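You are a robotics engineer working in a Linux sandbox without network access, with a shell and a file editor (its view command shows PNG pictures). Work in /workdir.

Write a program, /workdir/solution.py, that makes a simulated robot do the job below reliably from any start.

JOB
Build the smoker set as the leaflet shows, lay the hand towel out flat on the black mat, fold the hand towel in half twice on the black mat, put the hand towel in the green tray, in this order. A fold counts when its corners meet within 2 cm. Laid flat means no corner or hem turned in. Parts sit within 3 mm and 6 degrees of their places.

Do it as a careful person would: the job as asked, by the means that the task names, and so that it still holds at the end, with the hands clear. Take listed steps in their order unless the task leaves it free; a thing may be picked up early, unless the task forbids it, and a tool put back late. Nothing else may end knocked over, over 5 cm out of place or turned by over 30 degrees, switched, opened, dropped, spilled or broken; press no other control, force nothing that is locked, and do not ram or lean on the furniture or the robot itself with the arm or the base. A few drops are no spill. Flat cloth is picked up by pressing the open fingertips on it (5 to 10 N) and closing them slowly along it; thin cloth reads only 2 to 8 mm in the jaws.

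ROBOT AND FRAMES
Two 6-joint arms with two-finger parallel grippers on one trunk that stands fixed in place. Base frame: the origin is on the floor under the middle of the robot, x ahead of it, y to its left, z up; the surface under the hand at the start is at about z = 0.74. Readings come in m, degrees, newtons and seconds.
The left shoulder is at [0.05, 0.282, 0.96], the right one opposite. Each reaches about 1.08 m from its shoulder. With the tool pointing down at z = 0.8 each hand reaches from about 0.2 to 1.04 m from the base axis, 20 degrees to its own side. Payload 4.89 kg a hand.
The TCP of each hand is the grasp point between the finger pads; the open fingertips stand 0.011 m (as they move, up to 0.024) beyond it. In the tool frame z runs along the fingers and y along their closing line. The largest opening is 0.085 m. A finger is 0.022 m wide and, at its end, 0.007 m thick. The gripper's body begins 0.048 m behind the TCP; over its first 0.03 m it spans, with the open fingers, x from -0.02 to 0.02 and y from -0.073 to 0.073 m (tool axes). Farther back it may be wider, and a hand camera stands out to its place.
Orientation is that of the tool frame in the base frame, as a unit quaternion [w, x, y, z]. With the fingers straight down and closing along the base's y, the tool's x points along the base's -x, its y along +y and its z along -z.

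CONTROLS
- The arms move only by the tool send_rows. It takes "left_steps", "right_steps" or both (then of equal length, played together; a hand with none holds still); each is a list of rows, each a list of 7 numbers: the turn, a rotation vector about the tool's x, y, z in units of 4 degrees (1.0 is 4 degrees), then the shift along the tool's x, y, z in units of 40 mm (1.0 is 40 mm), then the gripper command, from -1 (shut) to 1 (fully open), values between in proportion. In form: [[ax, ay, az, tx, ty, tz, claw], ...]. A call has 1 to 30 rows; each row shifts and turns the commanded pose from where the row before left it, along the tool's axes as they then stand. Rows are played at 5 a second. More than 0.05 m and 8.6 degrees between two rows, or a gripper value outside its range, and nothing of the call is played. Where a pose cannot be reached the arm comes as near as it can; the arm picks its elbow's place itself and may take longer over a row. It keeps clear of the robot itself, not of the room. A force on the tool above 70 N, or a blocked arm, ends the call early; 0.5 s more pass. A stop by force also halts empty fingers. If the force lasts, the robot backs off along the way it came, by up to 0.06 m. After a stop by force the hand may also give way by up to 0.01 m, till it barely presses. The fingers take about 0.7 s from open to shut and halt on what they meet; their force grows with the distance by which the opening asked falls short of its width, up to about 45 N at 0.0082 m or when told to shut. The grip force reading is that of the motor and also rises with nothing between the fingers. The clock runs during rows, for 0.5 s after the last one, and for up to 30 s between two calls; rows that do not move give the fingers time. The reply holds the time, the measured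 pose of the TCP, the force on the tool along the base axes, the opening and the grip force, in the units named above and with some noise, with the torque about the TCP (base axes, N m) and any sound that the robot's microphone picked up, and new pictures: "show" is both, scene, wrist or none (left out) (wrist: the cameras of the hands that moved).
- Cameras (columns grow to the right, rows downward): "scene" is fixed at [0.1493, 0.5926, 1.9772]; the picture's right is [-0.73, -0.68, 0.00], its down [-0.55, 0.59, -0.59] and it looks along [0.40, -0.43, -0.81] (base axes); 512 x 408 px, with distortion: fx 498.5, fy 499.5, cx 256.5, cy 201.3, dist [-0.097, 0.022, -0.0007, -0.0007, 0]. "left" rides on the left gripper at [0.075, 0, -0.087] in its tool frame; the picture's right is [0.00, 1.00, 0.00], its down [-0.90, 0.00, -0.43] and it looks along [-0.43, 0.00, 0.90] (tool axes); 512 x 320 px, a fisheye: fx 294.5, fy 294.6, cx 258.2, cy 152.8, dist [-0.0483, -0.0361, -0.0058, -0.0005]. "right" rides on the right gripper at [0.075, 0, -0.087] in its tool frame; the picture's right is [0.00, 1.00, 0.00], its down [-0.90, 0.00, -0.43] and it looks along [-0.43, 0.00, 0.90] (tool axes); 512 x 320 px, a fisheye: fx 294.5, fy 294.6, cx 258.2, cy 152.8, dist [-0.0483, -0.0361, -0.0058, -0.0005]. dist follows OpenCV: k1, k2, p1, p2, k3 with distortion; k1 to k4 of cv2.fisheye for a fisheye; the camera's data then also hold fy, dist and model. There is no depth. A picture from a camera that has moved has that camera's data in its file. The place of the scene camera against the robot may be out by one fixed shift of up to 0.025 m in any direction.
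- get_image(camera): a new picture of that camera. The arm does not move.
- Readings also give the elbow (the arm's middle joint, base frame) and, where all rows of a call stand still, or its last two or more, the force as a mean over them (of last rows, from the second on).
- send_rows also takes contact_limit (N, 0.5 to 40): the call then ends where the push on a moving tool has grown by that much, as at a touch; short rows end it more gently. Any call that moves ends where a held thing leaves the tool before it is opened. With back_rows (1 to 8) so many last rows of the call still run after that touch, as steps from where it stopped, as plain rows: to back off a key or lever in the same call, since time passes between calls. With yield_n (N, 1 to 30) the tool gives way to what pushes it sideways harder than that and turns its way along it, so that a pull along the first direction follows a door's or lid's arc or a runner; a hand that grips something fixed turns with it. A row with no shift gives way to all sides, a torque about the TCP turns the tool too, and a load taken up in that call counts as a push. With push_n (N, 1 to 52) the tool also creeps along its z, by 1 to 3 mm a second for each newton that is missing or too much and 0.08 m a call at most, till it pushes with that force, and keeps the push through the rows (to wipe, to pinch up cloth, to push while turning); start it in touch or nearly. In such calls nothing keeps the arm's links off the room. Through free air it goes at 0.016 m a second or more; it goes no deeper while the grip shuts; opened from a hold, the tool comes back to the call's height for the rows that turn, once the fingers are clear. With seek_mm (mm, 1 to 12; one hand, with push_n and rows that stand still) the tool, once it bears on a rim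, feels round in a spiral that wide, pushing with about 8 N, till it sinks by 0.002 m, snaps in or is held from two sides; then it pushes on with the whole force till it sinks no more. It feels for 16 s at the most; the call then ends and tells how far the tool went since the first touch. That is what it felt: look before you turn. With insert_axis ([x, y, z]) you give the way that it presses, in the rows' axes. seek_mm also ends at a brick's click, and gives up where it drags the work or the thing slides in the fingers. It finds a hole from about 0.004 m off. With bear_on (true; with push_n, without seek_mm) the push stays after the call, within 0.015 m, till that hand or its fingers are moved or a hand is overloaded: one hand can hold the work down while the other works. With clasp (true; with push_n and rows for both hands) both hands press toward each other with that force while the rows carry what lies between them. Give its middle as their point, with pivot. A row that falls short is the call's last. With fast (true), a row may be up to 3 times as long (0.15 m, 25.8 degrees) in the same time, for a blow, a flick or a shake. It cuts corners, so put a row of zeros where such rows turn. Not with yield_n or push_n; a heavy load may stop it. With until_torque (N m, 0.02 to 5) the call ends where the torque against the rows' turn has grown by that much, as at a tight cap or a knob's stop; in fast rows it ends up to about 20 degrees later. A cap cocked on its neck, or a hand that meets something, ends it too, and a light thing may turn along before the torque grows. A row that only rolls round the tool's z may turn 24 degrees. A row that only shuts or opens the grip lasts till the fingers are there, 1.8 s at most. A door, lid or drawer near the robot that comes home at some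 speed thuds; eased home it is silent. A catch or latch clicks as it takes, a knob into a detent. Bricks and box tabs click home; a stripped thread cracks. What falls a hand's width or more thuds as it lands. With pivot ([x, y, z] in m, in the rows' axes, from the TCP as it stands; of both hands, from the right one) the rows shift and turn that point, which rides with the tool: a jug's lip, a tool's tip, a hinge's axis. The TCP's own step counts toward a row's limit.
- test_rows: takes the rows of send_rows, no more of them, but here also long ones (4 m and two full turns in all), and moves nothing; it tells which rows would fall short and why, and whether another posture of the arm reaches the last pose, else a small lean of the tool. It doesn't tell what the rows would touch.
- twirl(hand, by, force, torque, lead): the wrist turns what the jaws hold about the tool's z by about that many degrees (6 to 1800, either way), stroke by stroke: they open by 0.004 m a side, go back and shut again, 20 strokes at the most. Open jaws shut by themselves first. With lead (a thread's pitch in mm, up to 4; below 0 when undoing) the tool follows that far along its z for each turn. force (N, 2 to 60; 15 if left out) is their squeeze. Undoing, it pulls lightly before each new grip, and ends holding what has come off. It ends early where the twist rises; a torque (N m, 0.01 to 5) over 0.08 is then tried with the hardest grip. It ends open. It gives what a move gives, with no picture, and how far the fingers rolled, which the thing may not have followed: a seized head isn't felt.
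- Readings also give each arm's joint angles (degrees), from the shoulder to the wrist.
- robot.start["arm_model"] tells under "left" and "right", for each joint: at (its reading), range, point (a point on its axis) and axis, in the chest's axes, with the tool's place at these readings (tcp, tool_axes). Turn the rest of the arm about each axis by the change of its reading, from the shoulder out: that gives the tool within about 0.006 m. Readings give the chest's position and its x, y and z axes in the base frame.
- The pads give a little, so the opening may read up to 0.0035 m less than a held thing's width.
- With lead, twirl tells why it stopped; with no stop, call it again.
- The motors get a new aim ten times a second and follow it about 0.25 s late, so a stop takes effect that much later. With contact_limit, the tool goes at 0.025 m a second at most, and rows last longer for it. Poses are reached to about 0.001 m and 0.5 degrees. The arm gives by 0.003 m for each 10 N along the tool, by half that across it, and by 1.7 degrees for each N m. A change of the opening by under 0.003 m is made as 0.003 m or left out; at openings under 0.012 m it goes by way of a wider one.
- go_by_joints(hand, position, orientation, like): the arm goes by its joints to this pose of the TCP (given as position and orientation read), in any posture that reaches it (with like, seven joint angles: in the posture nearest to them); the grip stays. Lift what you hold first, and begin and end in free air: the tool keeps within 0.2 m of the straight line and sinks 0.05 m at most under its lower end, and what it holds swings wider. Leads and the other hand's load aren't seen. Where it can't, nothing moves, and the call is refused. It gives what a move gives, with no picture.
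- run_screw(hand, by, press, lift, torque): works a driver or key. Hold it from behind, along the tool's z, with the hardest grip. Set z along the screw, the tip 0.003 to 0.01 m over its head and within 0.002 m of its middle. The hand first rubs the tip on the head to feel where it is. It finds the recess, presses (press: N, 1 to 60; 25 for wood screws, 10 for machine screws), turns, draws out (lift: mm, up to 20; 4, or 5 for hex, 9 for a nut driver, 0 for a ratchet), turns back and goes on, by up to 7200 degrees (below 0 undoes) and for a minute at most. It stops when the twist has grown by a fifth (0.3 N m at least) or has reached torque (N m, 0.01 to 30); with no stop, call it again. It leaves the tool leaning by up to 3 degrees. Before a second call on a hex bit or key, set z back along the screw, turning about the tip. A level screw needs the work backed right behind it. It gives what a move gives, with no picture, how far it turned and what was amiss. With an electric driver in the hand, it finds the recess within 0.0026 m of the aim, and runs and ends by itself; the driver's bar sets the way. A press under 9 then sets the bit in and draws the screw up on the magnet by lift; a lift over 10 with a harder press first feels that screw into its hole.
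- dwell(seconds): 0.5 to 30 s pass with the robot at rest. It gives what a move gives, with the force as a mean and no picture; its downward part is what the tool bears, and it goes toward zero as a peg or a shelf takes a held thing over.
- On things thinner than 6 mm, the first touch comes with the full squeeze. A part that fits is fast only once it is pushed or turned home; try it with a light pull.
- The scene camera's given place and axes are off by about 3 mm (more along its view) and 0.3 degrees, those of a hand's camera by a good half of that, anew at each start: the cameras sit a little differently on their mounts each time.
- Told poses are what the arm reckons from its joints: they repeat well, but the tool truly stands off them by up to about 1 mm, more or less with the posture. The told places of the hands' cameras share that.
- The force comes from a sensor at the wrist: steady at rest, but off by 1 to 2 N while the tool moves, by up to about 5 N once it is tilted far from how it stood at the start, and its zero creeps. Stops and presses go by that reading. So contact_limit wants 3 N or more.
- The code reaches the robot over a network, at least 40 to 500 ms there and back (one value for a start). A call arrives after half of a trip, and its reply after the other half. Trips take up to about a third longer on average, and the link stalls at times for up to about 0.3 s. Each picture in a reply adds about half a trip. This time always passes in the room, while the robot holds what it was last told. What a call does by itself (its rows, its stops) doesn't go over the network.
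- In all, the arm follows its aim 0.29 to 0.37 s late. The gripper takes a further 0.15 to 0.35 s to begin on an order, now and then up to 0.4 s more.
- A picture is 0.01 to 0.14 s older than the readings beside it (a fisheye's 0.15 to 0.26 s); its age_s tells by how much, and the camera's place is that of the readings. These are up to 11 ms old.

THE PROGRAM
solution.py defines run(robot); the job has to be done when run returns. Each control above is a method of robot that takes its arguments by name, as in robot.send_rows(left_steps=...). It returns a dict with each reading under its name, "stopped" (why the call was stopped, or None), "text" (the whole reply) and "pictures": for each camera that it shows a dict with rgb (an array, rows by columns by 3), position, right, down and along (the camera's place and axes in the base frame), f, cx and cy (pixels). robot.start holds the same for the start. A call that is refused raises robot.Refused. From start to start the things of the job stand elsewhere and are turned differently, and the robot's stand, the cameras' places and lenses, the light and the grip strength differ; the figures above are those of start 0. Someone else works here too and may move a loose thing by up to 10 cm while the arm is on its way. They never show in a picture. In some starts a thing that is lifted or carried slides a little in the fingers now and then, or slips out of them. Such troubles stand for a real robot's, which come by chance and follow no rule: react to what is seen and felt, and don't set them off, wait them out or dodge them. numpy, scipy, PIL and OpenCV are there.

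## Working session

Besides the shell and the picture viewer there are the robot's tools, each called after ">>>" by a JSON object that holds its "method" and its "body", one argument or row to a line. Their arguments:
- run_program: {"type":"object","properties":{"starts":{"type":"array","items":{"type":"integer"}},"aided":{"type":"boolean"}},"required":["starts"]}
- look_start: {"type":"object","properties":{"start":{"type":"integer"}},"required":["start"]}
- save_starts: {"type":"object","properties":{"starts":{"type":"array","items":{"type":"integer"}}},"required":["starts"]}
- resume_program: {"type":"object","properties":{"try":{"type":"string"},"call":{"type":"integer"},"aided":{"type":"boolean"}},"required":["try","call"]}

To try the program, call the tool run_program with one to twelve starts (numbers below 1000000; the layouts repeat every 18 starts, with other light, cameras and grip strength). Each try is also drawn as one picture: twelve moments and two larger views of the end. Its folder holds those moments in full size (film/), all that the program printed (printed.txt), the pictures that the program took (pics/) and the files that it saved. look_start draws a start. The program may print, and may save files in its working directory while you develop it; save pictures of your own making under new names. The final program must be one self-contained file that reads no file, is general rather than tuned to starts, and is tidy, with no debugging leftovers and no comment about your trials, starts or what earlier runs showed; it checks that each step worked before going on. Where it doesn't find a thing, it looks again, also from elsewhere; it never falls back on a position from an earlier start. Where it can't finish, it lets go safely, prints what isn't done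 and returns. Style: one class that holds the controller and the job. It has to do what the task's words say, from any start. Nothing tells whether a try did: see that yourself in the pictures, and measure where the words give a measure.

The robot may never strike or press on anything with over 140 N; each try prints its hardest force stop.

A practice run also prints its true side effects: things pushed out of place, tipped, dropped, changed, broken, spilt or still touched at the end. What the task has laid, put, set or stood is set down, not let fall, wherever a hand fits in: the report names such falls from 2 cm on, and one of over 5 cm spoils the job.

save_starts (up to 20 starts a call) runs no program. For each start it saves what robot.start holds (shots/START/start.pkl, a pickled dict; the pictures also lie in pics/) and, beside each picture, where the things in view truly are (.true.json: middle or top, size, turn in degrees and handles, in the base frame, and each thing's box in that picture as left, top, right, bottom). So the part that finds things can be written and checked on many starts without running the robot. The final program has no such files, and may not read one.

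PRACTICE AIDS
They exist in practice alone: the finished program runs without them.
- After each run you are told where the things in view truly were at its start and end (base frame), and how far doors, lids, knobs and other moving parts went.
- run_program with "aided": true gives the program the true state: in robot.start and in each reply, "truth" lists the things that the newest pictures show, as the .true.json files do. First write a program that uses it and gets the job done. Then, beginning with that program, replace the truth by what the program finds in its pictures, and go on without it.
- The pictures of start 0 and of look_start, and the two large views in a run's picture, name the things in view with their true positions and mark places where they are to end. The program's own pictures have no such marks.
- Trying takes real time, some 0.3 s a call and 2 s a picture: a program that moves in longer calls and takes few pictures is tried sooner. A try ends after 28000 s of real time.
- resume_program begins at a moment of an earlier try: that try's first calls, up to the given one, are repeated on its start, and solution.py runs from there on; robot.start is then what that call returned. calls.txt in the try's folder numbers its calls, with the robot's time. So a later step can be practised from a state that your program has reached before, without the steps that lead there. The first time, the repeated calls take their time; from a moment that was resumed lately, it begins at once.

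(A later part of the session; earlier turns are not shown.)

```bash
cd /workdir; wc src/*.py; cat build.sh
```

```text
  211  1156  9134 src/00_head.py
  118   764  6570 src/10_motion.py
  305  1944 17225 src/20_vision.py
  380  2526 22072 src/30_parts.py
  374  2645 23067 src/40_towel.py
    3     3    38 src/90_tail.py
 1391  9038 78106 total
#!/bin/bash
cd /workdir; cat src/*.py > main.py
```

```bash
cd /workdir; cat src/00_head.py src/10_motion.py
```

```text
"""Builds the smoker set, then spreads the hand towel, folds it twice and puts it in the tray."""
import functools
import itertools

import cv2
import numpy as np
from scipy import ndimage
from scipy.optimize import least_squares
from scipy.spatial.transform import Rotation

HANDS = ("left", "right")
SIDE = {"left": 1, "right": -1}
OTHER = {"left": "right", "right": "left"}
UP = np.array([0.0, 0.0, 1.0])
FINGERS_DOWN = np.diag([-1.0, 1.0, -1.0])
CAMERA_AT = np.array([0.075, 0.0, -0.087])
OPEN = 0.085
FULL_STRETCH = 0.8
FULL_ROLL = 168
TABLE = 0.74

MAT = np.array([0.336, 0.356])
MAT_THICKNESS = 0.002
TRAY = np.array([0.195, 0.195])
TRAY_HEIGHT = 0.02
TRAY_WALL = 0.005
TOWEL = 0.277
STAND_HEIGHT = 0.27
BOARD = np.array([0.236, 0.09])
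BOARD_TOP = 0.015
RECESS_SPACING = 0.0811
STONE = 0.024
STONE_DROP = 0.0195
TIN_PLAIN_SIDE = 133

# The parts in the leaflet's order. "rims" and "feet" are circles (radius, height) that show all round, and on the
# camera's side only. The fingertips go down to the height "tips", where the part is "width" across. A part's foot
# ends at the height "seat" over the foot of the thing that it goes "on". One that isn't round has a "period" of turn.
PARTS = {
    "coaster": dict(radius=0.0295, height=0.016, width=0.059, tips=0.0105, on="board", seat=0.008,
                    rims=((0.0293, 0.016), (0.0267, 0.016)), feet=((0.029, 0.0005),)),
    "glass": dict(radius=0.031, height=0.08, width=0.061, tips=0.055, on="coaster", seat=0.004,
                  rims=((0.0313, 0.08), (0.0285, 0.08)), feet=()),
    "stone": dict(radius=0.017, height=STONE, width=STONE, tips=0.0185, on="glass", seat=0.012, period=90),
    "top": dict(radius=0.036, height=0.038, width=0.045, tips=0.022, on="glass", seat=0.072,
                rims=((0.0134, 0.037), (0.0223, 0.038), (0.036, 0.017)), feet=((0.0365, 0.0085),)),
    "basket": dict(radius=0.0165, height=0.023, width=0.032, tips=0.014, on="top", seat=0.026,
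                   rims=((0.0168, 0.023), (0.0145, 0.023)), feet=((0.012, 0.0005),)),
    "lid": dict(radius=0.0225, height=0.034, width=0.044, tips=0.005, on="top", seat=0.038,
                rims=((0.022, 0.018), (0.009, 0.0315)), feet=((0.0225, 0.0005),)),
    "tin": dict(radius=0.022, height=0.047, width=0.043, tips=0.028, on="board", seat=0.008, period=360,
                rims=((0.0211, 0.047),), feet=((0.0204, 0.0005), (0.021, 0.038))),
    "dish": dict(radius=0.025, height=0.028, width=0.049, tips=0.016, on="board", seat=0.008,
                 rims=((0.0226, 0.0275), (0.0249, 0.027)), feet=((0.0206, 0.0005),)),
}
SEARCH_ORDER = ("board", "glass", "top", "dish", "coaster", "tin", "basket", "lid", "stone")


def unit(vector):
    return np.asarray(vector, float) / (np.linalg.norm(vector, axis=-1, keepdims=True) + 1e-12)


def heading(degrees):
    return np.array([np.cos(np.radians(degrees)), np.sin(np.radians(degrees))])


def bearing(vector):
    return np.degrees(np.arctan2(vector[1], vector[0]))


def wrap(degrees, period=360.0):
    return (degrees + period / 2) % period - period / 2


def at(xy, z):
    """Points with the given plan positions and height."""
    xy = np.asarray(xy, float)[..., :2]
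    return np.concatenate([xy, np.broadcast_to(np.asarray(z, float)[..., None], xy.shape[:-1] + (1,))], -1)


def turn(axis, degrees):
    return Rotation.from_rotvec(unit(axis) * np.radians(degrees)).as_matrix()


def axes(yaw):
    """Rows: the plan directions ahead and to the left of a frame turned by yaw."""
    return np.array([heading(yaw), heading(yaw + 90)])


def downward(yaw=0.0, lean=0.0, toward=0.0):
    """Tool axes with the fingers down, turned by yaw, their tips leaning toward a bearing."""
    return turn(at(heading(toward - 90), 0), lean) @ turn(UP, yaw) @ FINGERS_DOWN


def tip_length(gap):
    """How far the fingertips stand beyond the TCP at an opening."""
    return np.sqrt(0.0575 ** 2 - (gap / 2 - 0.0055) ** 2) - 0.033


def project(picture, points):
    offset = np.asarray(points, float) - picture["position"]
    x, y, z = (offset @ np.asarray(picture[name]) for name in ("right", "down", "along"))
    k = picture["dist"]
    radius = np.hypot(x, y) + 1e-12
    angle = np.minimum(np.arctan2(radius, z), 1.25)
    if picture["model"] == "fisheye":
        a2 = angle ** 2
        scale = angle * (1 + a2 * (k[0] + a2 * (k[1] + a2 * (k[2] + a2 * k[3])))) / radius
    else:
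        slope = np.tan(np.minimum(angle, 0.95))
        scale = slope * (1 + slope ** 2 * (k[0] + slope ** 2 * (k[1] + slope ** 2 * k[4]))) / radius
    return np.stack([picture["f"] * x * scale + picture["cx"], picture["fy"] * y * scale + picture["cy"]], -1)


def sample(image, pixels):
    """Image values at pixel positions of any shape; zero outside the image."""
    flat = np.asarray(pixels, np.float32).reshape(-1, 2)
    count = len(flat)
    table = np.zeros((-(-count // 1024) * 1024, 2), np.float32)
    table[:count] = flat
    values = cv2.remap(image, table.reshape(-1, 1024, 2), None, cv2.INTER_LINEAR)
    return values.reshape((-1,) + image.shape[2:])[:count].reshape(pixels.shape[:-1] + image.shape[2:])


def plan_grid(centre, half, pitch, yaw=0.0):
    """Plan positions of a raster round a centre; its rows run ahead, its columns to the left."""
    ahead, left = (np.arange(-round(h / pitch), round(h / pitch) + 1) * pitch for h in np.broadcast_to(half, 2))
    return np.asarray(centre)[:2] + np.stack(np.meshgrid(ahead, left, indexing="ij"), -1) @ axes(yaw)


def within(points, centre, yaw, size, margin=0.0):
    """Whether plan points lie in a rectangle."""
    local = (np.asarray(points)[..., :2] - centre) @ axes(yaw).T
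    return np.all(np.abs(local) <= np.asarray(size) / 2 + margin, -1)


def disc(radius):
    size = 2 * int(round(radius)) + 1
    return cv2.getStructuringElement(cv2.MORPH_ELLIPSE, (size, size))


def rectangle_edges(size, z, count=14, part=0.9):
    """Edge samples along the sides of a level rectangle: each a point, a tangent and the side it shows to."""
    edges = np.zeros((4, count, 3, 3))
    for side, (axis, sign) in zip(edges, itertools.product((0, 1), (-1, 1))):
        side[:, 0, axis] = sign * size[axis] / 2
        side[:, 0, 1 - axis] = np.linspace(-part, part, count) * size[1 - axis] / 2
        side[:, 0, 2] = z
        side[:, 1, 1 - axis] = 1
    return edges.reshape(-1, 3, 3)


def circle_edges(radius, z, centre=(0.0, 0.0), foot=False, count=36):
    """Edge samples round a level circle; a foot shows only to its outside."""
    radial = heading(np.arange(count) * 360 / count).T
    return np.stack([at(radial * radius + centre, z), at(radial[:, ::-1] * [-1, 1], 0), at(radial * foot, 0)], 1)


def edges_of(name):
    """The edge samples of the board or a part, from the middle of its foot."""
    if name == "board":
        recesses = ((-RECESS_SPACING, 0.02225), (0.0, 0.0305), (RECESS_SPACING, 0.02225))
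        return np.concatenate([rectangle_edges(BOARD, BOARD_TOP)]
                              + [circle_edges(radius, BOARD_TOP, (along, 0)) for along, radius in recesses])
    if name == "stone":
        top, foot = (rectangle_edges((STONE - 0.0005,) * 2, z, 9, 0.75) for z in (STONE - 0.0005, 0.0005))
        foot[:, 2, :2] = np.sign(foot[:, 0, :2]) * (1 - foot[:, 1, :2])
        return np.concatenate([top, foot])
    return np.concatenate([circle_edges(*rim) for rim in PARTS[name]["rims"]]
                          + [circle_edges(*foot, foot=True) for foot in PARTS[name]["feet"]])


def height_of(name):
    return {"tray": TRAY_HEIGHT, "board": BOARD_TOP}.get(name) or PARTS[name]["height"]


def finger_points(gap):
    """Points on the outside of the fingers, in the tool frame."""
    tip = tip_length(gap)
    levels = [(tip, 0.011, gap / 2), (tip, 0.011, gap / 2 + 0.007), (tip - 0.015, 0.011, gap / 2 + 0.009),
              (tip - 0.03, 0.012, gap / 2 + 0.018), (tip - 0.045, 0.016, gap / 2 + 0.031),
              (-0.05, 0.02, gap / 2 + 0.032)]
    return np.array([(sx * x, sy * y, z) for z, x, y in levels for sx in (-1, 0, 1) for sy in (-1, 1)])


def hand_points(gap):
    """Points on the outside of a hand and its camera, in the tool frame."""
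    knuckles = list(itertools.product((-0.02, 0.02), (-0.073, -0.035, 0, 0.035, 0.073), (-0.05, -0.08)))
    body = [circle_edges(radius, z, count=12)[:, 0] for radius, z in ((0.04, -0.08), (0.04, -0.14), (0.05, -0.2), (0.06, -0.26))]
    camera = CAMERA_AT + list(itertools.product((-0.022, 0.022), (-0.022, 0, 0.022), (-0.022, 0.022)))
    return np.concatenate([finger_points(gap), knuckles, *body, camera])


class Job:
    """Controls the two arms and does the whole job."""

    def __init__(self, robot):
        self.robot = robot
        self.state = robot.start
        self.gap = {hand: OPEN for hand in HANDS}
        self.mount = {hand: np.zeros(3) for hand in HANDS}
        self.wood_tint = {}
        self.table = TABLE
        self.mat = self.mat_yaw = None
        self.table_near = self.table_left = None
        self.places = {}
        self.seated = []
        self.load = np.zeros((0, 3))
        self.stands = None
        self.random = np.random.default_rng(0)

    # ------------------------------------------------------------------ moving

    def pose(self, hand):
        w, x, y, z = self.state[hand + "_orientation"]
        return np.array(self.state[hand + "_position"]), Rotation.from_quat([x, y, z, w]).as_matrix()

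    def opening(self, hand):
        return self.state[hand + "_finger_gap"]

    @staticmethod
    def shoulder(hand):
        return np.array([0.06, 0.42 * SIDE[hand], 0.96])

    def posture(self, hand, position, frame):
        """For a pose of the tool, how far upper arm and forearm must stretch, and the last joint's angle."""
        wrist = position - 0.242 * frame[:, 2] - self.shoulder(hand)
        swing = bearing(wrist) + SIDE[hand] * np.degrees(np.arcsin(min(1, 0.133 / np.hypot(*wrist[:2]))))
        across = at(heading(swing + 90), 0)
        wrist = wrist - 0.1 * unit(np.cross(frame[:, 2], across))
        return np.linalg.norm(wrist - across * (wrist @ across)), bearing((across @ frame[:, 1], -across @ frame[:, 0]))

    def reaches(self, hand, position, frame, *_):
        """Whether the arm gets to a pose with some bend left in its elbow and some turn in its wrist."""
        stretch, roll = self.posture(hand, position, frame)
        return stretch < FULL_STRETCH and abs(roll) < FULL_ROLL

    def within_reach(self, hand, point, frame, beyond=0.0):
        """The pose with a point so far along the fingers, leaned outward and rolled back as little as the arm needs."""
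        outward = at(heading(bearing(point - self.shoulder(hand)) - 90), 0)
        for lean in range(0, 62, 2):
            leaned = turn(outward, lean) @ frame
            position = point - beyond * leaned[:, 2]
            stretch, roll = self.posture(hand, position, leaned)
            if stretch < FULL_STRETCH:
                break
        return position, leaned @ turn(UP, roll - np.clip(roll, -FULL_ROLL, FULL_ROLL))

    def turning(self, hand, start, goal):
        """The tilt and the roll from one pose to another; the roll goes the way round that the wrist's range allows."""
        relative = start[1].T @ goal[1]
        tilt = Rotation.align_vectors([relative[:, 2]], [UP])[0]
        roll = bearing(tilt.inv().apply(relative[:, 0]))
        expected = self.posture(hand, *start[:2])[1] - self.posture(hand, *goal[:2])[1]
        return tilt.as_rotvec(), expected + wrap(roll - expected)

    def waypoints(self, legs, step, starts=None):
        """One (position, axes, gap) a row for each hand that the legs name."""
        hands = [hand for hand in HANDS if any(hand in leg for leg in legs)]
        now = {hand: (*(starts[hand] if starts else self.pose(hand)), self.gap[hand]) for hand in hands}
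        ways = {hand: [] for hand in hands}
        for leg in legs:
            goal, turns, count = {}, {}, leg.get("rows", 1)
            for hand, old in now.items():
                asked = (*leg.get(hand, ()), None, None, None)
                goal[hand] = tuple(o if a is None else a for o, a in zip(old, asked))
                tilt, roll = turns[hand] = self.turning(hand, old, goal[hand])
                count = max(count, np.linalg.norm(goal[hand][0] - old[0]) / leg.get("step", step),
                            np.hypot(np.degrees(np.linalg.norm(tilt)), roll) / 8)
            count = int(np.ceil(count - 1e-6))
            for hand, old in now.items():
                tilt, roll = turns[hand]
                for part in np.arange(1, count + 1) / count:
                    ways[hand].append((old[0] + (goal[hand][0] - old[0]) * part,
                                       old[1] @ Rotation.from_rotvec(tilt * part).as_matrix() @ turn(UP, roll * part),
                                       old[2] + (goal[hand][2] - old[2]) * part))
            now = goal
        return ways

    @staticmethod
    def rows(start, way):
        rows = []
        for (position, frame, *_), (ahead, turned, gap) in zip([start] + way, way):
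            spin = np.degrees(Rotation.from_matrix(frame.T @ turned).as_rotvec()) / 4
            shift = frame.T @ (ahead - position) / 0.04
            rows.append([float(v) for v in (*spin, *shift, np.clip(2 * gap / OPEN - 1, -1, 1))])
        return rows

    def move(self, *legs, step=0.04, **options):
        """Plays legs, each {hand: (position, axes, gap)} with None for 'as it is'. True if the hands got there."""
        ways = self.waypoints(legs, step)
        rows = {hand: self.rows(self.pose(hand), way) for hand, way in ways.items()}
        count = len(next(iter(ways.values())))
        for first in range(0, count, 30):
            steps = {hand + "_steps": rows[hand][first:first + 30] for hand in ways}
            self.state = self.robot.send_rows(**steps, **options)
            aims = {hand: way[:first + 30][-1] for hand, way in ways.items()}
            self.gap.update({hand: aim[2] for hand, aim in aims.items()})
            if self.state["stopped"] or any(np.linalg.norm(aim[0] - self.pose(hand)[0]) > 0.025 for hand, aim in aims.items()):
                return False
        return True

    def travel(self, goals, height=0.24, step=0.04, rests=1):
        """Takes hands to {hand: (position, axes, gap)}: up, across at the least clear level over a height, and down."""
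        for level in self.table + np.arange(height, 0.38, 0.015):
            rise, cross = {}, {}
            for hand, (position, frame, *gap) in goals.items():
                start, held = self.pose(hand)
                rise[hand] = self.within_reach(hand, at(start, max(start[2], level)), held)
                cross[hand] = (*self.within_reach(hand, at(position, max(position[2], level)), frame), *gap)
            ways = self.waypoints([cross], 0.02, rise).values()
            if all(self.hand_clearance(*pose) > 0.012 for way in ways for pose in way):
                break
        return self.move(rise, cross, goals, {"rows": rests}, step=step)

    @staticmethod
    def yaw_of(frame):
        """The turn of a downward tool about the vertical."""
        upright = Rotation.align_vectors([-UP], [frame[:, 2]])[0].as_matrix() @ frame
        return bearing(-upright[:, 0])

    def rest(self, *hands):
        """Parks hands high at their own sides, out of the other's way."""
        goals = {hand: (np.array([0.5, SIDE[hand] * max(0.42, SIDE[hand] * self.mat[1] + 0.4), self.table + 0.3]),
                        downward(), OPEN) for hand in hands}
        goals = {hand: goal for hand, goal in goals.items() if np.linalg.norm(goal[0] - self.pose(hand)[0]) > 0.02}
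        if goals:
            self.travel(goals)
```

```bash
cd /workdir; cat src/20_vision.py
```

```text
    # ------------------------------------------------------------------ seeing

    def develop(self, camera, raw):
        """Adds to a picture what the finders need: colours, gradients and the pixels clear of the fingers."""
        picture = {**raw, **{k: np.array(raw[k], float) for k in ("position", "right", "down", "along")}}
        picture["camera"] = camera
        colour = cv2.GaussianBlur(np.asarray(raw["rgb"]).astype(np.float32), (0, 0), 0.7)
        clear = np.zeros(colour.shape[:2], np.uint8)
        clear[3:-3, 3:-3] = 1
        if camera in HANDS:
            position, frame = picture["tool"] = self.pose(camera)
            picture["position"] += frame @ self.mount[camera]
            gap = self.opening(camera)
            inside = [(0.011, gap / 2, tip_length(gap) - 0.038), (0.02, 0.3 * gap + 0.003, -0.055)]
            finger = np.concatenate([finger_points(gap)[1::2], inside])
            for side in (-1, 1):
                pixels = project(picture, position + finger * [1, side, 1] @ frame.T)
                cv2.fillConvexPoly(clear, cv2.convexHull(pixels.astype(np.int32)), 0)
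            clear = cv2.erode(clear, disc(4))
            clear[3:7, 7:-7] = clear[7, 7:-7]
        picture["colour"] = colour
        picture["clear"] = clear.astype(np.float32)
        level = np.log(colour + 12)
        picture["slopes"] = [cv2.Sobel(level, cv2.CV_32F, dx, 1 - dx, scale=1 / 8) for dx in (1, 0)]
        return picture

    def snap(self, camera):
        return self.develop(camera, self.robot.get_image(camera=camera)["pictures"][camera])

    def view_pose(self, hand, target, distance, yaw=0.0, slant=16.5):
        """A pose from which the hand's camera sees a point, its sight slanted that far from the fingers' way."""
        sight = turn([0, 1, 0], -slant) @ UP
        outward = at(heading(bearing(target - self.shoulder(hand)) - 90), 0)
        for lean in range(0, 62, 2):
            frame = turn(outward, lean) @ downward(yaw)
            position = target - frame @ (sight * distance + CAMERA_AT)
            if self.posture(hand, position, frame)[0] < FULL_STRETCH:
                break
        return position, frame, OPEN

    def look(self, views, height=0.24):
        """Takes hands to their viewing poses and returns their pictures."""
        self.travel(views, height, rests=2)
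        return [self.snap(hand) for hand in views]

    @staticmethod
    def rectify(picture, grid, z):
        """The colours of a level raster as a picture shows them, and where it shows them."""
        pixels = project(picture, at(grid, z))
        return sample(picture["colour"], pixels), sample(picture["clear"], pixels) > 0.99

    @staticmethod
    def tints(colour):
        """Brightness, red against blue, and green against both, as logarithms."""
        red, green, blue = np.moveaxis(np.log(colour + 4), -1, 0)
        return green, red - blue, 2 * green - red - blue

    @staticmethod
    def edge_strength(picture, edges):
        """For edge samples, how well an edge of the picture runs along each, and whether it is in view."""
        points, tangents, sides = np.moveaxis(edges, -2, 0)
        pixels = project(picture, points)
        along = unit(project(picture, points + 0.001 * tangents) - pixels)
        dx, dy = (sample(slope, pixels) for slope in picture["slopes"])
        across = np.linalg.norm(dx * along[..., 1:] - dy * along[..., :1], axis=-1)
        astray = np.linalg.norm(dx * along[..., :1] + dy * along[..., 1:], axis=-1)
        sight = unit(picture["position"] - points)
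        seen = (sample(picture["clear"], pixels) > 0.99) & ((sight * sides).sum(-1) >= 0.12 * sides.any(-1))
        return (across - astray) / (across + astray + 0.08) * seen, seen

    def edge_score(self, pictures, edges, places, frames):
        """How well edge samples fit the pictures when they are put at each place with each set of axes."""
        placed = edges @ np.swapaxes(frames, -1, -2)[..., None, :, :] + places[..., None, None, :] * [[1], [0], [0]]
        results = [self.edge_strength(picture, placed) for picture in pictures]
        seen = sum(result[1].sum(-1) for result in results)
        return sum(result[0].sum(-1) for result in results) / np.maximum(seen, 0.5 * len(edges))

    def outline_score(self, pictures, edges, poses):
        """The edge score of a level thing at each (x, y, z, yaw)."""
        frames = Rotation.from_rotvec(np.radians(poses[:, 3:]) * UP).as_matrix()
        return self.edge_score(pictures, edges, poses[:, :3], frames)

    def fit_outline(self, pictures, edges, pose, steps, rounds=3, span=3):
        return self.climb(lambda poses: self.outline_score(pictures, edges, poses), pose, steps, rounds, span)

    @staticmethod
    def edge_field(pictures, grid, z):
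        """The edges that the pictures agree on in a level raster, as complex numbers of twice their direction."""
        field, weight = 0, 0
        for picture in pictures:
            pixels = project(picture, at(grid, z))
            ahead, left = np.gradient(np.log(sample(picture["colour"], pixels) + 12), axis=(0, 1))
            doubled = ((ahead + 1j * left) ** 2).sum(-1)
            size = np.sqrt(np.abs(doubled)) + 1e-6
            seen = cv2.erode(sample(picture["clear"], pixels), disc(1)) > 0.99
            field, weight = field + seen * doubled / size / (size + 0.08), weight + seen
        return field / np.maximum(weight, 1.5)

    def likely_poses(self, fields, grid, edges, yaws, count):
        """The (x, y, z, yaw) at which a level outline best matches edge fields, given by height."""
        pitch = np.linalg.norm(grid[1, 0] - grid[0, 0])
        edges = edges[~edges[:, 2].any(-1)]
        reach = int(np.linalg.norm(edges[:, 0, :2], axis=1).max() / pitch) + 2
        matches = np.zeros((len(yaws),) + grid.shape[:2], np.float32)
        for match, yaw in zip(matches, yaws):
            for z in np.unique(edges[:, 0, 2]):
                level = edges[edges[:, 0, 2] == z][:, :2, :2] @ axes(yaw)
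                cells = tuple((level[:, 0] / pitch).round().astype(int).T + reach)
                kernel = np.zeros((2 * reach + 1,) * 2, complex)
                np.add.at(kernel, cells, -(level[:, 1] @ [1, 1j]) ** 2)
                for part in (np.real, np.imag):
                    match += cv2.filter2D(part(fields(z)).astype(np.float32), -1, part(kernel).astype(np.float32),
                                          borderType=cv2.BORDER_CONSTANT)
        best = matches.max(0)
        peaks = np.argwhere(best == ndimage.maximum_filter(best, 9))
        peaks = peaks[np.argsort(-best[tuple(peaks.T)])[:count]]
        return [np.array([*grid[a, b], self.table, yaws[matches[:, a, b].argmax()]]) for a, b in peaks]

    @staticmethod
    def climb(score, start, steps, rounds, span=3):
        """Maximises a score on ever finer rasters round a start. Returns the place and its score."""
        best = np.array(start, float)
        offsets = np.array(list(itertools.product(*[range(-span, span + 1) if s else [0] for s in steps])))
        for count in range(rounds):
            tried = best + offsets * np.asarray(steps) / 2 ** count
            values = score(tried)
            best = tried[np.argmax(values)]
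        return best, values.max()

    def on_mat(self, ahead, left):
        return self.mat + np.array([ahead, left]) @ axes(self.mat_yaw)

    def in_mat_frame(self, points):
        return (np.asarray(points)[..., :2] - self.mat) @ axes(self.mat_yaw).T

    def find_mat(self, pictures):
        """Finds the dark mat on the lighter table. Returns its (x, y, z, yaw), or None."""
        grid = plan_grid([0.75, 0.1], (0.55, 1.1), 0.01)
        darkness, weight = np.zeros((2,) + grid.shape[:2], np.float32)
        for picture in pictures:
            colour, seen = self.rectify(picture, grid, self.table)
            light = self.tints(colour)[0]
            if seen.sum() > 200:
                trust = 1.0 if picture["camera"] in HANDS else 0.4
                darkness += trust * seen * np.clip((np.percentile(light[seen], 75) - light - 0.5) * 4, -1, 1)
                weight += trust * seen
        darkness /= np.maximum(weight, 1)
        patch = plan_grid([0, 0], 0.3, 0.01)
        found = []
        for yaw in range(-40, 41, 5):
            inside = within(patch, 0, yaw, MAT, -0.005)
            border = within(patch, 0, yaw, MAT, 0.03) & ~within(patch, 0, yaw, MAT, 0.005)
            kernel = (inside / inside.sum() - border / border.sum()).astype(np.float32)
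            match = cv2.filter2D(darkness, -1, kernel, borderType=cv2.BORDER_CONSTANT)
            found.append((match.max(), *grid[np.unravel_index(match.argmax(), match.shape)], yaw))
        match, x, y, yaw = max(found)
        if match < 0.7:
            return None
        close = [picture for picture in pictures if picture["camera"] in HANDS]
        edges = rectangle_edges(MAT, MAT_THICKNESS)
        return self.fit_outline(close, edges, (x, y, self.table, yaw), (0.003, 0.003, 0, 1), 3, 5)[0]

    def find_tray(self, pictures):
        """Finds the green tray. Returns its (x, y, z, yaw), or None."""
        grid = plan_grid(self.mat, (0.5, 0.8), 0.005)
        green, weight = np.zeros((2,) + grid.shape[:2], np.float32)
        for picture in pictures:
            colour, seen = self.rectify(picture, grid, self.table + TRAY_HEIGHT / 2)
            green += seen * np.where(self.tints(colour)[2] > 0.55, 1, -1)
            weight += seen
        green /= np.maximum(weight, 1)
        patch = plan_grid([0, 0], 0.17, 0.005)
        found = []
        for yaw in range(-45, 45, 5):
            inside = within(patch, 0, yaw, TRAY)
            border = within(patch, 0, yaw, TRAY, 0.02) & ~inside
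            rim = inside & ~within(patch, 0, yaw, TRAY, -0.015)
            kernel = (0.5 * inside / inside.sum() + 0.5 * rim / rim.sum() - border / border.sum()).astype(np.float32)
            match = cv2.filter2D(green, -1, kernel, borderType=cv2.BORDER_CONSTANT)
            found.append((match.max(), *grid[np.unravel_index(match.argmax(), match.shape)], yaw))
        match, x, y, yaw = max(found)
        if match < 0.6:
            return None
        edges = rectangle_edges(TRAY - 0.002, TRAY_HEIGHT, part=0.8)
        return self.fit_outline(pictures, edges, (x, y, self.table, yaw), (0.002, 0.002, 0, 1), 2)[0]

    def on_table(self, points, margin=0.0):
        local = self.in_mat_frame(points)
        return (local[..., 0] > self.table_near + margin) & (local[..., 1] < self.table_left - margin)

    def find_table_edges(self, pictures):
        """The table's near edge and left end in the mat's frame: where it turns dark beyond the mat."""
        edges = []
        for axis, sign, span, across in ((0, -1, (0.176, 0.4), (-0.17, 0.17)), (1, 1, (0.25, 0.8), (-0.17, 0.3))):
            out = sign * np.arange(*span, 0.002)
            local = np.stack(np.meshgrid(out, np.linspace(*across, 40), indexing="ij"), -1)
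            grid = self.mat + (local[..., ::-1] if axis else local) @ axes(self.mat_yaw)
            drops = []
            for picture in pictures:
                colour, seen = self.rectify(picture, grid, self.table)
                red = np.log(colour[..., 0] + 4)
                drops.append(np.ma.array(red[:-4] - red[4:], mask=~(seen[:-4] & seen[4:])))
            drops = np.ma.concatenate(drops, 1)
            drop = np.ma.median(drops, 1).filled(0) * (drops.count(1) > 10)
            edges.append(out[drop.argmax() + 2] if drop.max() > 0.25 else out[-1])
        self.table_near, self.table_left = edges

    def pale_things(self, pictures, grid, z):
        """Where all pictures that show a point of a level raster see cloth or card, and where any shows it."""
        pale, shown = np.ones(grid.shape[:2], bool), np.zeros(grid.shape[:2], bool)
        top = plan_grid(self.mat, (0.3, 0.7), 0.005, self.mat_yaw)
        top = top[self.on_table(top, 0.005) & ~within(top, self.mat, self.mat_yaw, MAT, 0.005)]
        over_mat = within(grid, self.mat, self.mat_yaw, MAT, -0.005)
        for picture in pictures:
            colour, seen = self.rectify(picture, top, self.table)
            light, warmth, green = self.tints(colour[seen])
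            tint = self.wood_tint.get(picture["camera"], 0.5)
            wood = (warmth > tint - 0.2) & (np.abs(green) < 0.25)
            if wood.sum() > 60:
                level, tint = np.median(light[wood]), np.median(warmth[wood])
                self.wood_tint.setdefault(picture["camera"], tint)
            else:
                level = np.percentile(self.tints(picture["colour"])[0], 90) - 0.35
            colour, seen = self.rectify(picture, grid, z)
            light, warmth, green = self.tints(colour)
            white = (warmth > tint - 0.65) & (warmth < tint - 0.17) & (light > level - 0.45) & (np.abs(green) < 0.3)
            pale &= np.where(over_mat, light > level - 0.2, white) | ~seen
            shown |= seen
        for name in self.places.keys() - {"tray"}:
            pale &= self.beside(grid, name) > 0.006
        return pale & shown, shown

    def find_stands(self, pictures):
        """For each strip of the table, how far ahead the foot of a standing card is (in the mat's frame)."""
        grid = plan_grid(self.on_mat(0.25, -0.2), (0.25, 0.8), 0.004, self.mat_yaw)
        local = self.in_mat_frame(grid)
        pale = self.pale_things(pictures, grid, self.table)[0] & self.on_table(grid, 0.01)
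        pale = cv2.morphologyEx(pale.astype(np.uint8), cv2.MORPH_OPEN, disc(1))
        labels, count = ndimage.label(cv2.morphologyEx(pale, cv2.MORPH_CLOSE, disc(3)))
        feet = np.full(grid.shape[1], 9.0)
        for label in range(1, count + 1):
            card = labels == label
            if card.sum() * 0.004 ** 2 > 0.006 and local[card][:, 0].max() > 0.25:
                feet = np.minimum(feet, np.where(card, local[..., 0], 9.0).min(0))
        feet = ndimage.maximum_filter1d(ndimage.minimum_filter1d(feet, 21), 21)
        self.stands = local[0, :, 1], ndimage.minimum_filter1d(feet, 3)

    def behind_stands(self, points):
        """How far plan points lie beyond the foot of a standing card."""
        local = self.in_mat_frame(points)
        strips, feet = self.stands
        return local[..., 0] - feet[np.clip(np.searchsorted(strips, local[..., 1]), 0, len(feet) - 1)]

    def clearance(self, points, skip=()):
        """The least distance of some points from the standing cards, the tray, the board and the parts."""
        gaps = [np.ones(1)]
        if self.stands is not None:
            height = points[:, 2] - self.table
            gaps.append(np.maximum(0.59 * height - 0.81 * self.behind_stands(points), height - STAND_HEIGHT))
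        for name, place in self.places.items():
            if name not in skip:
                aside = self.beside(points, name)
                if name == "tray":
                    aside = np.maximum(aside, -aside - TRAY_WALL)
                gaps.append(np.maximum(aside, points[:, 2] - place[2] - height_of(name)))
        return min(gap.min() for gap in gaps)

    def beside(self, points, name):
        """How far plan points lie outside the tray, the board or a part."""
        place = self.places[name]
        local = (np.asarray(points)[..., :2] - place[:2]) @ axes(place[3]).T
        if name in PARTS:
            return np.linalg.norm(local, axis=-1) - PARTS[name]["radius"]
        return (np.abs(local) - (TRAY if name == "tray" else BOARD) / 2).max(-1)

    def hand_clearance(self, position, frame, gap, skip=()):
        return self.clearance(position + np.concatenate([hand_points(gap), self.load]) @ frame.T, skip)

    def survey(self):
        """Finds the mat, the table's edges, the standing cards, the tray, the board and the parts."""
        pictures = [self.develop(camera, raw) for camera, raw in self.state["pictures"].items()]
        mat = self.find_mat(pictures)
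        for shift in (0.0, 0.25, -0.25):
            if mat is None:
                targets = {hand: at([0.68, shift + 0.25 * SIDE[hand]], self.table) for hand in HANDS}
                pictures += self.look({hand: self.view_pose(hand, targets[hand], 0.5) for hand in HANDS})
                mat = self.find_mat(pictures)
        if mat is None:
            raise RuntimeError("the black mat was not found")
        self.mat, self.mat_yaw = mat[:2], mat[3]
        pictures = [picture for picture in pictures if picture["camera"] in HANDS]
        stops = (((-0.1, 0.14), (-0.09, -0.27)), ((-0.06, 0.36), (-0.09, -0.5)),
                 ((0.15, 0.34), (0.11, -0.5)), ((0.12, 0.14), (0.11, -0.27)))
        for spots in stops:
            pictures += self.look({hand: self.view_pose(hand, at(self.on_mat(*spot), self.table), distance)
                                   for hand, spot, distance in zip(HANDS, spots, (0.43, 0.38))})
        self.find_table_edges(pictures)
        left, right = ([picture for picture in pictures if picture["camera"] == hand] for hand in HANDS)
        self.find_things(right, ["board"])
        self.find_stands(pictures)
        self.find_things(right, PARTS)
        tray = self.find_tray(left)
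        if tray is not None:
            self.places["tray"] = tray
```

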